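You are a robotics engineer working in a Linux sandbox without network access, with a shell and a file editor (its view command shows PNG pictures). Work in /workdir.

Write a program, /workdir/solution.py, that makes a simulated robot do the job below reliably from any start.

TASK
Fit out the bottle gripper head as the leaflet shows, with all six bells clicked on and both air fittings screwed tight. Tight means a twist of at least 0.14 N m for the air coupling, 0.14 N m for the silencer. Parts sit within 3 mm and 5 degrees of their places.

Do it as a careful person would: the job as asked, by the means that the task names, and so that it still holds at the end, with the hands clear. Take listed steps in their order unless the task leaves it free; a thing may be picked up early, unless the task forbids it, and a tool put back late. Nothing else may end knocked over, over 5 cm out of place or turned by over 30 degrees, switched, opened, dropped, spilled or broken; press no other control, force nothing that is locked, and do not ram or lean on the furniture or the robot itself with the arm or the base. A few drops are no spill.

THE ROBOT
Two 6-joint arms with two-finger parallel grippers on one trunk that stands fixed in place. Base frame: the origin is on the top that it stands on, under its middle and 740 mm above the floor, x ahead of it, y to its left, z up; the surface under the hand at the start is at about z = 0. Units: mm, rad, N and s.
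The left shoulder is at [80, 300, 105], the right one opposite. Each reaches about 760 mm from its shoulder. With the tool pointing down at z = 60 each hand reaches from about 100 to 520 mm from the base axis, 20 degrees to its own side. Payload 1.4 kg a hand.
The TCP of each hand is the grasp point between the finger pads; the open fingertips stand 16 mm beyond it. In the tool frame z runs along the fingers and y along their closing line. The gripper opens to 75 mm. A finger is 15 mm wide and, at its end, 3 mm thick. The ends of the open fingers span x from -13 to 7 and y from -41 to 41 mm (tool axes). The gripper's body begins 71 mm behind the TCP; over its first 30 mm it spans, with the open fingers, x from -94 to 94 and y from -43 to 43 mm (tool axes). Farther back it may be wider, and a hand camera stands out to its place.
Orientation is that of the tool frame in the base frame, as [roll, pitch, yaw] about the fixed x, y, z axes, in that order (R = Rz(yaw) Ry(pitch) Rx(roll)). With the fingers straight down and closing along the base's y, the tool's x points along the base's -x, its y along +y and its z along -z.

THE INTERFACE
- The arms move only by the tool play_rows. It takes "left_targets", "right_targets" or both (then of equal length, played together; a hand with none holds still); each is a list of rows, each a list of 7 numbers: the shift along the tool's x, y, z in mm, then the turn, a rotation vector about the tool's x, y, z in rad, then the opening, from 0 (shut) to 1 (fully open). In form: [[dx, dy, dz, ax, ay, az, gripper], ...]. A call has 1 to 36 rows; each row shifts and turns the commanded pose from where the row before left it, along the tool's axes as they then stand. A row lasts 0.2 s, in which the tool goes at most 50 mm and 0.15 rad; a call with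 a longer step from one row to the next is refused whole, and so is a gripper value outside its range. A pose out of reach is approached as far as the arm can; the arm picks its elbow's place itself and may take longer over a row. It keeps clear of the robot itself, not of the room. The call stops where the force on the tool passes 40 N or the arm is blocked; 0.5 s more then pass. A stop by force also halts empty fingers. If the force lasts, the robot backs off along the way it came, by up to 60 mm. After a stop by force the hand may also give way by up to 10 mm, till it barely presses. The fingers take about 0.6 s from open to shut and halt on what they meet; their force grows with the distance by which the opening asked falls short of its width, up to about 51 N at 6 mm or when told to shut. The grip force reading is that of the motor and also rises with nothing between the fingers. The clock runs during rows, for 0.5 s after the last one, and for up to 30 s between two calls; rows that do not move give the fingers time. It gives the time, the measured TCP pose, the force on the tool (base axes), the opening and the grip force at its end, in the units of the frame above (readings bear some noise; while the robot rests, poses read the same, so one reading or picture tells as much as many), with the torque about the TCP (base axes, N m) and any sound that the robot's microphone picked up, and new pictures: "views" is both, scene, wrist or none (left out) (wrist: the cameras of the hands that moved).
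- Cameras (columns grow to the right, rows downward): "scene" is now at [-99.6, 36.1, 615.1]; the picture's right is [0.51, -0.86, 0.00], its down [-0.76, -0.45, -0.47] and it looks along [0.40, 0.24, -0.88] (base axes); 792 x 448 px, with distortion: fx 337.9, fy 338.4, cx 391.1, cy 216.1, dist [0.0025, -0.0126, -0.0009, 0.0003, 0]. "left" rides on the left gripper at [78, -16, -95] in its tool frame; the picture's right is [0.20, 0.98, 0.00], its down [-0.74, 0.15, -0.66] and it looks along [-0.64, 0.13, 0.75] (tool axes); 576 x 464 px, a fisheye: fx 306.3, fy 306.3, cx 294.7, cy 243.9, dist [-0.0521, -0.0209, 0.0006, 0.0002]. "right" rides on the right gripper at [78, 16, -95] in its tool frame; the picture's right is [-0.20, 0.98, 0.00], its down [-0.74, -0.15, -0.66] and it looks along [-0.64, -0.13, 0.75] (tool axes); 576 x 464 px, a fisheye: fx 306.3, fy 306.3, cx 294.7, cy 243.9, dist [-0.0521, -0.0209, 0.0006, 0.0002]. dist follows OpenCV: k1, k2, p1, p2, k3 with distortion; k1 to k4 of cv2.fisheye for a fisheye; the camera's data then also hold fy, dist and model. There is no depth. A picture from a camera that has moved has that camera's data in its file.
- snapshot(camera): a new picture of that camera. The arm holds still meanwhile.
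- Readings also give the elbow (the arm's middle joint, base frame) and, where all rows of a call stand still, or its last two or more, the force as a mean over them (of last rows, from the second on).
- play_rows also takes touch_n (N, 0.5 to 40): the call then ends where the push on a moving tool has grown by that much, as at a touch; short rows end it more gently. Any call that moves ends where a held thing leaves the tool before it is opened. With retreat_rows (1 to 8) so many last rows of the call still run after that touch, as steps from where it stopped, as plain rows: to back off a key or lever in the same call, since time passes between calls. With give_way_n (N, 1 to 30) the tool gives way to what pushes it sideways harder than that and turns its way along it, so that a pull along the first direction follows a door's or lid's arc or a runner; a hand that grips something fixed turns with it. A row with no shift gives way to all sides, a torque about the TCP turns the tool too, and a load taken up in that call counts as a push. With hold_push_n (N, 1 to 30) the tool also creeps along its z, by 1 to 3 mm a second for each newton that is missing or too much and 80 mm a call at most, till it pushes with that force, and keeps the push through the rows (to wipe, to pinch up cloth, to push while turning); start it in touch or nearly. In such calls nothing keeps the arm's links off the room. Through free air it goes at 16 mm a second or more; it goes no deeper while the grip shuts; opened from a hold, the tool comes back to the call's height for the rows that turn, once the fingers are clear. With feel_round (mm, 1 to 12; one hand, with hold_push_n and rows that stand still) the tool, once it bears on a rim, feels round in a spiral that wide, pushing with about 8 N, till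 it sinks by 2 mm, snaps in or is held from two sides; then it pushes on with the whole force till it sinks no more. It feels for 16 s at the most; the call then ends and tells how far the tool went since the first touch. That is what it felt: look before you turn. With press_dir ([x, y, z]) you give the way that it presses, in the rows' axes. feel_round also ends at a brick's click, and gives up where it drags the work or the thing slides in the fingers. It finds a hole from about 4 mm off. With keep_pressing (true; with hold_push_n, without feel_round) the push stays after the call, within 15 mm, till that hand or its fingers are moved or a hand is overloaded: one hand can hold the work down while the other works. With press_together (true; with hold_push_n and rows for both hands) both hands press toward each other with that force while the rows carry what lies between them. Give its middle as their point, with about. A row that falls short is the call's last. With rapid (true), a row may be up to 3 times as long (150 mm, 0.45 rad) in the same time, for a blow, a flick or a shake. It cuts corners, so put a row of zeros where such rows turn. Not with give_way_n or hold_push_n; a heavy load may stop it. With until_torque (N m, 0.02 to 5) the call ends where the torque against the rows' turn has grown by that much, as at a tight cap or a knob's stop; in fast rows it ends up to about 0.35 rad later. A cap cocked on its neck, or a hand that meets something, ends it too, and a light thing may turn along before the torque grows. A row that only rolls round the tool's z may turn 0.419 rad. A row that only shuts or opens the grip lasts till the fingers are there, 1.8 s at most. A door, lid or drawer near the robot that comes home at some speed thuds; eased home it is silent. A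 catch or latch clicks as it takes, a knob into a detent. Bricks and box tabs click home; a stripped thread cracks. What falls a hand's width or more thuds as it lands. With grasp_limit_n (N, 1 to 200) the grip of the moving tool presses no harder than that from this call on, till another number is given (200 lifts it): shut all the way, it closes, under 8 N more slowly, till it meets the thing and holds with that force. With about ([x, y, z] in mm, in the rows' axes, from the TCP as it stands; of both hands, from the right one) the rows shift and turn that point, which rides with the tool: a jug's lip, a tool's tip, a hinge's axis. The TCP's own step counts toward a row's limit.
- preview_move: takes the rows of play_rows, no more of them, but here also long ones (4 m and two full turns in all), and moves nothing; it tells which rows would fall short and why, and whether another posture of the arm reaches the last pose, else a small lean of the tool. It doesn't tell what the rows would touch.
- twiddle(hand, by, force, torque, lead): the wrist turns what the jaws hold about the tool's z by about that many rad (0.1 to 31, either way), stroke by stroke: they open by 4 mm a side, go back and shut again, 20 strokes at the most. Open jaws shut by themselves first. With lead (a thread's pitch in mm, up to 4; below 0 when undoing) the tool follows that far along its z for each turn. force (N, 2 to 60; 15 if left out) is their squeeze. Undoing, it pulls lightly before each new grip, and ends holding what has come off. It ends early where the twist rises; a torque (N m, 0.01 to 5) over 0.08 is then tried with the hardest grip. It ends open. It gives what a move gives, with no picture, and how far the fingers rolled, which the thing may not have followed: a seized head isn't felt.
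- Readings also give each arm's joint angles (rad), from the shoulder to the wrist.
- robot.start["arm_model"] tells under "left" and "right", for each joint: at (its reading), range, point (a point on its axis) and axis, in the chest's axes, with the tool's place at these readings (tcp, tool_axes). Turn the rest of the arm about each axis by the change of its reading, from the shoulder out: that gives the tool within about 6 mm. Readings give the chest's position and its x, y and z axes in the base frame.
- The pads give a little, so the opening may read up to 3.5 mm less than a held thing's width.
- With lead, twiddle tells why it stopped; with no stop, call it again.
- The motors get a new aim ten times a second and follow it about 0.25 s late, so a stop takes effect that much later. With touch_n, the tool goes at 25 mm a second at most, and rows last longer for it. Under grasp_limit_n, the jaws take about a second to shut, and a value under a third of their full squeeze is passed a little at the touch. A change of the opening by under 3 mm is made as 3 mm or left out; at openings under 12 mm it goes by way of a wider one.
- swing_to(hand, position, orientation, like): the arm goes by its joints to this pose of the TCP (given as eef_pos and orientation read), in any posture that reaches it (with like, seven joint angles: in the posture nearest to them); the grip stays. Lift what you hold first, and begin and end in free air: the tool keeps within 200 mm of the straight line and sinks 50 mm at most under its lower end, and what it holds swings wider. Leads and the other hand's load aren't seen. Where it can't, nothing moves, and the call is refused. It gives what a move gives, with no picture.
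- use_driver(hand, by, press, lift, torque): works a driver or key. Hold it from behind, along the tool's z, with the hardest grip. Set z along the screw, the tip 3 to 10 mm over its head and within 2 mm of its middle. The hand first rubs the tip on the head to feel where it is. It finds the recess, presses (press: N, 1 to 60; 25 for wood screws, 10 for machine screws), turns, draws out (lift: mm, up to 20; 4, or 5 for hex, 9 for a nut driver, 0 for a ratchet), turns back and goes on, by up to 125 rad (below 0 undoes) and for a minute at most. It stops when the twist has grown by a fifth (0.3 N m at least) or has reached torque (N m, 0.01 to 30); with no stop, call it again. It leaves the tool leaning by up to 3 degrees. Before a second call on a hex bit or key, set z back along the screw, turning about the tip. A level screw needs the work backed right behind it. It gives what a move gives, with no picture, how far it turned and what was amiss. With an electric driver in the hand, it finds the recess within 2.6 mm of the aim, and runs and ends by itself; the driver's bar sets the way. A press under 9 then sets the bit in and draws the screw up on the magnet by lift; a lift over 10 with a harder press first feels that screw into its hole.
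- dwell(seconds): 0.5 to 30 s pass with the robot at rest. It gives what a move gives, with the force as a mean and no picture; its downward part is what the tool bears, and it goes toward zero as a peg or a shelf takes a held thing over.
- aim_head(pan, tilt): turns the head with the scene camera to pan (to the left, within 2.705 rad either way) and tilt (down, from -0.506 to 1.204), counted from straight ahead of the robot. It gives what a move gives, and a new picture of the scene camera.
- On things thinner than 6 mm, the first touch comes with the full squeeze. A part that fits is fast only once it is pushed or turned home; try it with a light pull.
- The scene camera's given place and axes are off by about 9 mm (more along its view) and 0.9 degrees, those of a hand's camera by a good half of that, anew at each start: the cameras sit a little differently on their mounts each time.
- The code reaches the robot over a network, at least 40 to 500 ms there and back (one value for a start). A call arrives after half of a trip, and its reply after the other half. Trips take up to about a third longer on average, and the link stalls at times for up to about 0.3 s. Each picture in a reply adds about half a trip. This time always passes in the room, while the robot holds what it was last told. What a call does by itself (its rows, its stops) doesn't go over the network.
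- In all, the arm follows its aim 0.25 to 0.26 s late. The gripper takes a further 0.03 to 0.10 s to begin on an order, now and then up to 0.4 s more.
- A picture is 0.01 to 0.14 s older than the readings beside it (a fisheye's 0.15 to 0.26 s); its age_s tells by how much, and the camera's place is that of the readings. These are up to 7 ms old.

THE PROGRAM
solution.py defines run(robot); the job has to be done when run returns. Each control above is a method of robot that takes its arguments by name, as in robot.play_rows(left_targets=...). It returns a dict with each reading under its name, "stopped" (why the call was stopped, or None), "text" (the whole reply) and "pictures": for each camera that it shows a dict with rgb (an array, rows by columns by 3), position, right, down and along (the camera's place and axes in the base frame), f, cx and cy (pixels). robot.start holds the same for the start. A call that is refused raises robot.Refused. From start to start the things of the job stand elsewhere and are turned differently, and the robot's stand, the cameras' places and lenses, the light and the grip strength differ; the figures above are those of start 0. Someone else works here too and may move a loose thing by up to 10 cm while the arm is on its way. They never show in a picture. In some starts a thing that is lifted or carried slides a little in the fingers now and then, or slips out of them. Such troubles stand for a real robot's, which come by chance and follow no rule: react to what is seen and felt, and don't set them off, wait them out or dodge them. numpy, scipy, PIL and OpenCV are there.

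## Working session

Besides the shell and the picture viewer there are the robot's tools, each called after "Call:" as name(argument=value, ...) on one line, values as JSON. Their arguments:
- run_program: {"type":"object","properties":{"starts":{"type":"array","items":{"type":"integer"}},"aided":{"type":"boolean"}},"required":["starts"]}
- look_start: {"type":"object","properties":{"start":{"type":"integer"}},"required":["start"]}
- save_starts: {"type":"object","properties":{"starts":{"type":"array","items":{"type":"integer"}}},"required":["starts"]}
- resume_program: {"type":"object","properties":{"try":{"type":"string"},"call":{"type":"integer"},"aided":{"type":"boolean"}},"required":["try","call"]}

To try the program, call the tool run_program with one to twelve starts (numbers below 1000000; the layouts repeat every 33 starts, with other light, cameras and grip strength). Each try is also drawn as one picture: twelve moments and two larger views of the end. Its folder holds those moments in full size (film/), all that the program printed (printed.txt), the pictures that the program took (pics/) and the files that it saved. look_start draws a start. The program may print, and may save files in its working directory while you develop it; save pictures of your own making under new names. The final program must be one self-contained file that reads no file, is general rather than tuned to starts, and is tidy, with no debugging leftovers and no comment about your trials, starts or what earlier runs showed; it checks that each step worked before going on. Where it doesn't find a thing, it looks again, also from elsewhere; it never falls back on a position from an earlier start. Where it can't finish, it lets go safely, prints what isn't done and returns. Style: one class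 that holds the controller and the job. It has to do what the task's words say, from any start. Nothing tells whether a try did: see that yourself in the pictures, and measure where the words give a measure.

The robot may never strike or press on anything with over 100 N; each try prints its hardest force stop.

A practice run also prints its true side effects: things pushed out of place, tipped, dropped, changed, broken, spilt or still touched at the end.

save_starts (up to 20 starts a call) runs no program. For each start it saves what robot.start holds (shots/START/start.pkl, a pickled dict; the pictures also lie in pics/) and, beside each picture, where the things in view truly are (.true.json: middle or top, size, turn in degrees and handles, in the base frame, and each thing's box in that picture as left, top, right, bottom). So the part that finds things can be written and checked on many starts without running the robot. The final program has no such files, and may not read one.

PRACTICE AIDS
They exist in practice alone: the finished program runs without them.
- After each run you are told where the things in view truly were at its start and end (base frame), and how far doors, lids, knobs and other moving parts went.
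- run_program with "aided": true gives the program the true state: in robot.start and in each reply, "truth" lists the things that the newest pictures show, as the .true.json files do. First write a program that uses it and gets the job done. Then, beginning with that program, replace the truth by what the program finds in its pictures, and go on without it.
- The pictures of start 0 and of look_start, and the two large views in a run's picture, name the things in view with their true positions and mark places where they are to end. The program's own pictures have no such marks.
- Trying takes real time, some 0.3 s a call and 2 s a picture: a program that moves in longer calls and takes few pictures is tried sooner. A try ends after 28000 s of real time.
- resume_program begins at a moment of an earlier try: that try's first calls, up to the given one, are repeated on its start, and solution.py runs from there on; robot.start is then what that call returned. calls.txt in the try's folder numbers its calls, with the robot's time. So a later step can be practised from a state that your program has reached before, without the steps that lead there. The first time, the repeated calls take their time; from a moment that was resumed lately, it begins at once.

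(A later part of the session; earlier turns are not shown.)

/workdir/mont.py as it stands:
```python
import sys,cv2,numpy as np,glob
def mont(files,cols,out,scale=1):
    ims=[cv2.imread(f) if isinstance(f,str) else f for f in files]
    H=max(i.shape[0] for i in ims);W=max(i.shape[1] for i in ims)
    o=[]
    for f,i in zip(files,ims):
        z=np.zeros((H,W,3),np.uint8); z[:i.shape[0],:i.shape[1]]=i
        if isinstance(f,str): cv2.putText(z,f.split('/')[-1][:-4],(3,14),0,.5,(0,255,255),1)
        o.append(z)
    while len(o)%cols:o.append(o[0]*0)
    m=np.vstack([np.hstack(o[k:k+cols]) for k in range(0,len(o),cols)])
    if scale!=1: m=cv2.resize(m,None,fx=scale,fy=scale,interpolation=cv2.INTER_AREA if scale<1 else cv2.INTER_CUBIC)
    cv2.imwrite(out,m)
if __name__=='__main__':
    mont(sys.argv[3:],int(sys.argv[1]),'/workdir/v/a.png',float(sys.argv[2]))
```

```bash
cd /workdir && grep -v '^[a-z]' runs/009_start5/printed.txt | cut -c1-170 | head -125
```

```text
[32] pin right -10.940438161294443 [454.25 -16.    -0.81] [-41.26  82.52   0.  ] lean 20.053522829578817
[35]   pick pin (np.float64(0.97), array([453.02, -13.97,   1.42]), array([-1.22,  2.03,  2.23]))
[38]   grip 12.9 27.0 [ 0.65 -0.4   2.6  -0.   -0.   -0.  ]
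[42]   plate [-0.84  0.34  0.62]
[42]   held 0.73 60 [ 0.44  0.3   0.21 -0.01 -0.11  0.  ]
[42]   held 0.95 63 [ 1.22  0.24 -0.61 -0.01 -3.97  0.07]
[42]   miss [-1.71  1.67  0.32 -0.21  3.4   0.08]
[44]   plate [-1.17  0.54 -0.1 ]
[44]   held 0.94 63 [ 0.    0.01  0.18 -0.1  -0.03  0.03]
[44]   held 0.95 63 [-0.1  -0.01  0.46  0.03 -0.5  -0.09]
[44]   miss [ 3.48  0.3   3.05 -0.03  1.04  0.01]
[48]    over off [ 0.1   1.17 29.66] [ 0.35 -0.12  0.  ] F [-0.4, -1.3, -0.9] M [0.01, 0.0, -0.04] w 12.7 27.1 {}
[49]    21 off [-0.67 -0.84 20.94] [-0.23 -0.06  0.03] F [1.5, 3.0, -0.5] M [0.01, 0.01, 0.0] w 12.7 27.6 {}
[50]    13 off [-0.86 -0.21 13.23] [-0.38  0.04  0.14] F [0.9, 0.8, 0.9] M [-0.03, 0.0, 0.0] w 12.7 26.6 {}
[51]    8 off [ 0.6  -0.89  6.72] [-0.27  0.1  -0.06] F [0.5, 2.9, 0.4] M [0.02, 0.0, 0.02] w 12.7 26.6 {}
[52]    3 off [ 0.05 -0.63  2.75] [0.14 0.09 0.01] F [1.9, 2.5, -0.1] M [-0.01, -0.06, -0.02] w 12.7 27.0 {}
[53]    0 off [-0.43 -0.03  2.57] [ 0.11 -0.16  0.18] F [0.1, -1.6, -1.4] M [-0.02, 0.02, -0.01] w 12.7 27.4 {}
[54]    open off [-0.04  1.48  2.59] [ 0.5  -0.09  0.15] F [-0.6, 0.3, -0.2] M [-0.02, 0.02, -0.02] w 22.8 0.1 {}
[56] seated (np.float64(0.17204301075268819), array([ 0.14,  0.38,  0.53, -0.27,  0.51, -0.  ]))
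[56] []
[56] pin right -10.732572982270074 [ 438.1  -309.3    -0.26] [41.26 82.52  0.  ] lean 20.053522829578817
[60]   pick pin (np.float64(0.98), array([ 439.49, -310.79,    1.1 ]), array([ 1.38, -1.49,  1.35]))
[65]   grip 12.7 27.3 [ 0.05 -0.48 -0.32  0.   -0.   -0.  ]
[69]   plate [0.36 0.04 0.39]
[69]   held 0.87 61 [-0.45 -0.26 -0.6   0.01  0.06 -0.  ]
[69]   held 0.9 63 [ 1.43  0.09 -1.01  0.23 -3.14 -0.77]
[69]   miss [-3.51  0.09 -0.86  0.08 -0.32 -0.03]
[73]    over off [ 0.87  1.77 30.6 ] [ 0.72 -0.59  0.07] F [-2.9, -3.2, -1.9] M [0.02, -0.01, -0.01] w 12.7 27.2 {}
[74]    21 off [-0.09 -0.23 19.07] [-0.4   0.41  0.02] F [2.4, 3.5, 0.2] M [0.01, -0.01, 0.0] w 12.7 27.3 {}
[75]    13 off [-0.31 -0.37 13.56] [-0.17  0.13 -0.02] F [2.0, 3.5, 0.2] M [-0.03, 0.0, 0.01] w 12.7 27.8 {}
[76]    8 off [-0.74 -0.4   8.23] [-0.04  0.04  0.1 ] F [2.3, 3.6, 0.3] M [0.0, 0.01, 0.01] w 12.7 27.4 {}
[77]    3 off [-0.2   0.37  4.82] [0.01 0.01 0.1 ] F [0.6, -0.2, 0.6] M [-0.01, 0.02, 0.0] w 12.7 27.0 {}
[78]    0 off [-0.25 -0.36  0.52] [ 0.06 -0.03 -0.01] F [1.6, 2.2, 4.4] M [-0.1, 0.02, 0.0] w 12.7 27.1 {}
[79]    open off [-0.7  -0.99 -2.68] [ 0.06 -0.03 -0.01] F [1.9, 2.4, 1.0] M [-0.04, -0.01, 0.02] w 22.8 0.1 {}
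[81] seated (np.float64(0.18478260869565216), array([-0.28,  0.5 ,  0.26, -0.17,  0.44,  0.  ]))
[81] []
[81] sleeve right -10.934528124706375 [ 322.89 -441.93   -0.29] [-41.26  82.52   0.  ] lean 20.053522829578817
[85]   pick sleeve (np.float64(0.89), array([ 323.18, -443.24,    1.14]), array([ 0.29, -1.32,  1.42]))
[87]   grip 23.1 7.0 [ 0.21 -0.64  1.13  0.   -0.    0.01]
[91]   plate [ 1.5  -0.65  0.48]
[91]   held 0.16 68 [-0.65 -0.05 -0.48 -0.02 -0.02  0.01]
[91]   held 0.16 64 [-4.06  0.16  3.49 -0.01 -3.35  0.08]
[91]   miss [-2.11 -0.88 -0.22 -0.2  -0.17  0.07]
[95]    over off [-0.37  0.87 34.69] [0.04 0.16 0.19] F [-1.1, -0.1, -0.1] M [0.01, 0.0, 0.01] w 23.1 7.5 {}
[96]    28 off [-1.43 -2.69 25.19] [-0.61  0.41  0.01] F [1.7, 2.3, 0.6] M [-0.01, 0.0, 0.0] w 23.1 7.1 {}
[97]    20 off [ 0.99  0.39 21.82] [ 0.08  0.   -0.07] F [1.3, 2.5, 0.4] M [-0.05, -0.02, -0.02] w 23.1 7.7 {}
[98]    8 off [-0.79  0.14  8.56] [-0.28 -0.02  0.02] F [-1.6, -2.9, -0.2] M [0.05, -0.09, 0.03] w 36.1 22.7 {}
[99]    3 off [ 0.49 -0.4   1.41] [ 0.11  0.04 -0.17] F [0.2, 1.9, 0.6] M [-0.05, 0.05, 0.01] w 37.4 6.9 {}
[100]    0 off [-0.48  0.01  0.99] [ 0.2  -0.02  0.  ] F [1.1, 2.9, 3.5] M [-0.06, 0.01, -0.02] w 37.4 6.6 {}
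[101]    open off [-0.87  0.41  0.8 ] [ 0.14 -0.11  0.02] F [-0.3, 0.1, -1.1] M [-0.03, 0.01, 0.02] w 47.5 0.0 {}
[103] seated (np.float64(0.6017699115044248), array([ 0.62,  0.3 ,  1.33,  0.38, -0.2 , -0.  ]))
[103] []
[103] sleeve right -10.138373933002727 [ 461.37 -392.45    1.36] [41.26 82.52  0.  ] lean 29.79380534680281
[107]   pick sleeve (np.float64(0.91), array([ 461.67, -394.66,    1.65]), array([ 0.3 , -2.2 ,  0.29]))
[110]   grip 22.4 8.7 [-0.38  0.53  1.5  -0.   -0.    0.  ]
[114]   plate [ 1.18 -0.39  0.68]
[114]   held 0.17 70 [ 0.01 -0.    0.18  0.    0.07 -0.  ]
[114]   held 0.15 72 [-0.16 -0.02  0.31 -0.05  0.72  0.27]
[114]   miss [-6.65 -0.74 -0.62 -0.49 -0.07  0.27]
[116]   plate [ 1.09 -0.56 -0.53]
[116]   held 0.13 70 [ 0.05 -0.01  0.08  0.    0.03 -0.  ]
[116]   held 0.22 69 [-0.65  0.08  1.03 -0.03  0.9   0.12]
[116]   miss [ 3.26 -0.65  3.48 -0.02  1.06  0.02]
[117]    over off [-0.06  0.14 34.74] [-0.35  0.19 -0.02] F [-2.1, -2.0, -1.4] M [-0.02, -0.03, -0.02] w 22.4 8.1 {}
[118]    28 off [-0.17 -2.43 26.17] [-0.46  0.32 -0.14] F [1.6, 3.6, -0.1] M [-0.05, 0.01, 0.02] w 22.4 9.1 {}
[119]    20 off [ 0.11 -0.25 20.49] [ 0.02 -0.02 -0.05] F [1.5, 2.0, 0.4] M [-0.04, 0.04, -0.01] w 22.4 8.8 {}
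[120]    8 off [-1.32 -0.82  8.57] [0.1  0.05 0.12] F [-1.3, 0.7, 0.4] M [-0.03, -0.01, -0.02] w 35.1 22.2 {}
[121]    3 off [-0.58 -0.65  4.38] [-0.08  0.26  0.  ] F [-1.8, -1.5, -0.7] M [-0.04, 0.0, -0.01] w 36.7 6.8 {}
[122]    0 off [-0.35 -0.76  1.79] [-0.16  0.35 -0.  ] F [-1.0, 0.4, 5.9] M [-0.11, -0.02, -0.04] w 36.7 6.7 {}
[123]    open off [-1.33  0.95  1.89] [0.37 0.12 0.14] F [-2.0, 1.4, 5.1] M [-0.08, -0.01, -0.03] w 47.5 0.1 {}
[125] seated (np.float64(0.5803571428571429), array([ 0.72,  0.47,  1.77,  0.75, -0.89,  0.  ]))
[125] []
[125] bell right -10.641115979220547 [ 92.39 110.13   1.24] [-41.26  82.52   0.  ] lean 20.053522829578817
[129]   pick bell (np.float64(0.99), array([ 90.73, 109.27,   0.97]), array([-1.66, -0.85, -0.26]))
[133]   grip 52.3 53.9 [-0.62  0.49  0.96  0.   -0.   -0.  ]
[137]   plate [-0.87  0.03  0.76]
[137]   held 0.71 156 [-0.66  0.22 -0.43  0.08 -0.16 -0.03]
[137]   held 0.71 156 [-0.62  0.22 -0.59  0.08 -0.28 -0.2 ]
[137]   miss [-3.8  -0.34  1.35  0.1  -0.67 -0.03]
[138]    over off [ 0.21 -0.35 41.8 ] [-0.   -0.13 -0.16] F [-1.1, -1.4, -2.0] M [0.03, 0.02, -0.04] w 52.3 53.7 {}
[139]    35 off [ 0.1   0.82 35.18] [-0.1  -0.06 -0.16] F [1.0, 1.1, 0.2] M [-0.01, 0.0, 0.0] w 52.3 54.3 {}
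[140]    27 off [-0.37  0.06 26.68] [-0.1  -0.07 -0.16] F [1.5, 3.3, 0.0] M [-0.01, 0.01, -0.02] w 52.3 53.6 {}
[141]    8 off [ 0.31 -1.13 12.74] [ 0.41 -0.21 -0.15] F [0.8, 1.0, 9.5] M [-0.19, 0.08, -0.03] w 52.3 53.9 {}
[142]    3 off [ 0.66 -1.24  9.73] [ 0.55 -0.3   0.02] F [-1.6, -2.4, 15.7] M [-0.3, -0.11, 0.0] w 52.3 53.8 {'heard': 'snap'}
[143]    0 off [-0.49 -1.05  7.45] [ 0.18 -0.12  0.23] F [-3.8, -6.7, 26.8] M [0.02, -0.17, 0.06] w 52.3 54.1 {}
[144]    push off [-0.65 -0.96  5.05] [ 0.13 -0.09  0.23] F [-2.3, -5.2, 25.5] M [-0.28, -0.17, 0.11] w 52.3 53.9 {}
[145]    push off [-0.81 -2.18  2.58] [-0.16  0.11  0.28] F [-2.7, -6.3, 26.4] M [-0.22, -0.17, 0.06] w 52.3 53.9 {}
[146]    push off [-0.69 -2.49  0.97] [ 0.03 -0.02  0.28] F [-3.9, -5.2, 28.7] M [-0.29, -0.25, 0.06] w 52.3 53.8 {}
[147]    push off [-0.78 -2.59  0.59] [-0.02 -0.11  0.24] F [-3.3, -6.4, 31.9] M [-0.18, -0.21, 0.08] w 52.3 53.9 {}
[147] time: 254.2
[148]    back off [-0.52 -1.17  3.05] [ 0.14 -0.15  0.38] F [-4.0, -7.9, 25.0] M [0.17, -0.16, 0.06] w 52.3 54.2 {}
[149]    open off [  1.05   0.86 -10.82] [-0.46  0.18  0.35] F [-0.4, -0.1, 1.0] M [-0.05, -0.03, 0.0] w 63.2 0.1 {}
[151] seated (np.float64(0.9009433962264151), array([-0.31, -0.3 , 12.68,  0.03, -0.04,  0.  ]))
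[151] []
[151] bell right -9.81127477816126 [419.92 114.46   1.97] [41.26 82.52  0.  ] lean 29.79380534680281
[155]   pick bell (np.float64(0.89), array([419.43, 114.35,   1.27]), array([-0.49, -0.11, -0.7 ]))
[160]   grip 52.4 54.1 [ 1.91 -0.07  0.22  0.    0.    0.  ]
[164]   plate [-0.91  0.81  0.36]
[164]   held 0.89 159 [ 0.84  0.17  0.45  0.09 -0.14 -0.05]
[164]   held 0.9 159 [ 0.89  0.19  0.33  0.02 -0.27 -0.2 ]
[164]   miss [ 1.8  -0.38  1.15 -0.12  0.15  0.07]
[168]    over off [-0.29 -0.06 42.97] [ 0.02  0.02 -0.04] F [-1.8, -2.6, -1.3] M [-0.01, -0.02, -0.03] w 52.4 53.4 {}
[169]    35 off [-0.19 -0.71 35.01] [-0.35  0.3  -0.1 ] F [0.4, 2.2, 0.9] M [-0.02, 0.01, 0.01] w 52.4 53.6 {}
[170]    27 off [-0.07  0.47 26.72] [0.05 0.14 0.25] F [1.7, 2.1, 2.0] M [-0.06, 0.0, -0.03] w 52.4 53.9 {}
[171]    8 off [-0.67 -0.91 12.53] [ 0.45 -0.49  0.21] F [-0.2, 0.0, 9.0] M [-0.15, 0.08, 0.0] w 52.4 53.7 {}
[172]    3 off [-0.85 -0.83 10.45] [ 0.31 -0.47  0.15] F [-3.2, -3.3, 16.4] M [-0.21, 0.11, -0.02] w 52.4 54.1 {}
[173]    0 off [-0.8  -0.96  6.  ] [-0.1  -0.15 -0.03] F [-6.8, -11.3, 21.1] M [0.35, -0.2, -0.04] w 52.4 53.6 {'heard': 'snap'}
[174]    push off [-0.77 -1.37  4.  ] [-0.1  -0.15 -0.03] F [-5.1, -7.2, 26.0] M [-0.22, 0.13, -0.05] w 52.4 54.4 {}
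[175]    push off [-1.53 -0.88  2.01] [-0.25 -0.06  0.06] F [-5.3, -7.9, 27.7] M [-0.14, 0.18, 0.03] w 52.4 53.3 {}
[176]    push off [-2.01 -2.    0.25] [-0.39 -0.04 -0.12] F [-6.0, -9.6, 28.4] M [-0.18, 0.13, -0.05] w 52.4 53.8 {}
[177]    push off [-1.6  -2.5  -0.89] [-0.05 -0.13 -0.12] F [-7.3, -10.9, 32.8] M [-0.17, 0.09, -0.13] w 52.4 53.7 {}
[177] time: 290.0
[178]    back off [-0.36 -1.48  2.28] [ 0.17 -0.23 -0.17] F [-5.6, -8.1, 25.7] M [0.06, -0.09, -0.11] w 52.4 53.5 {}
[179]    open off [  1.24  -0.67 -14.99] [-0.93  0.2  -0.09] F [-1.2, -2.2, 0.1] M [-0.04, 0.0, 0.01] w 63.4 0.0 {}
Traceback (most recent call last):
  File "solution.py", line 1260, in run
    (globals().get('experiment') or Job.work)(job)
    ~~~~~~~~~~~~~~~~~~~~~~~~~~~~~~~~~~~~~~~~~^^^^^
  File "solution.py", line 1293, in experiment
    v=job.look(h); plate=job.see_plate(v); S=plate@pose(p.place+[0,0,f.seat])
                                             ~~~~~^~~~~~~~~~~~~~~~~~~~~~~~~~~
ValueError: matmul: Input operand 0 does not have enough dimensions (has 0, gufunc core with signature (n?,k),(k,m?)->(n?,m?) requires 1)

[181] cpu 12 wall 225 sim 294
```

```bash
cd /workdir && cat > crop.py <<'E'
import sys,cv2,glob
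from mont import mont
run=glob.glob(f'/workdir/runs/{sys.argv[1]}*')[0]; cols=int(sys.argv[2]); mode=sys.argv[3]
ims=[]
for n in sys.argv[4:]:
    raw=n.endswith('r'); n=int(n.rstrip('r'))
    f=f'{run}/fit{n:04d}.jpg'; im=None if raw else cv2.imread(f)
    if im is None: im=cv2.resize(cv2.imread(sorted(glob.glob(f'{run}/pics/{n:03d}_*.png'))[0]),None,fx=2,fy=2,interpolation=cv2.INTER_CUBIC)
    if mode=='c': im=im[170:650,330:830].copy()
    elif mode=='m': im=cv2.resize(im[60:760,200:960],None,fx=.66,fy=.66,interpolation=cv2.INTER_AREA)
    else: im=cv2.resize(im,None,fx=.5,fy=.5,interpolation=cv2.INTER_AREA)
    cv2.putText(im,str(n),(3,16),0,.6,(0,255,255),2); ims.append(im)
mont(ims,cols,'/workdir/v/a.png')
E
ls runs/009_start5/pics | grep png | tr '\n' ' '; python3 crop.py 009 3 c 44 56 91 103 137 151
```

```text
045_right.png 049_right.png 058_right.png 061_right.png 075_right.png 080_right.png 091_right.png 104_right.png 109_right.png 116_right.png 129_right.png 134_right.png 143_right.png 145_right.png 155_right.png 159_right.png 168_right.png 183_right.png 188_right.png 197_right.png 216_right.png 
```

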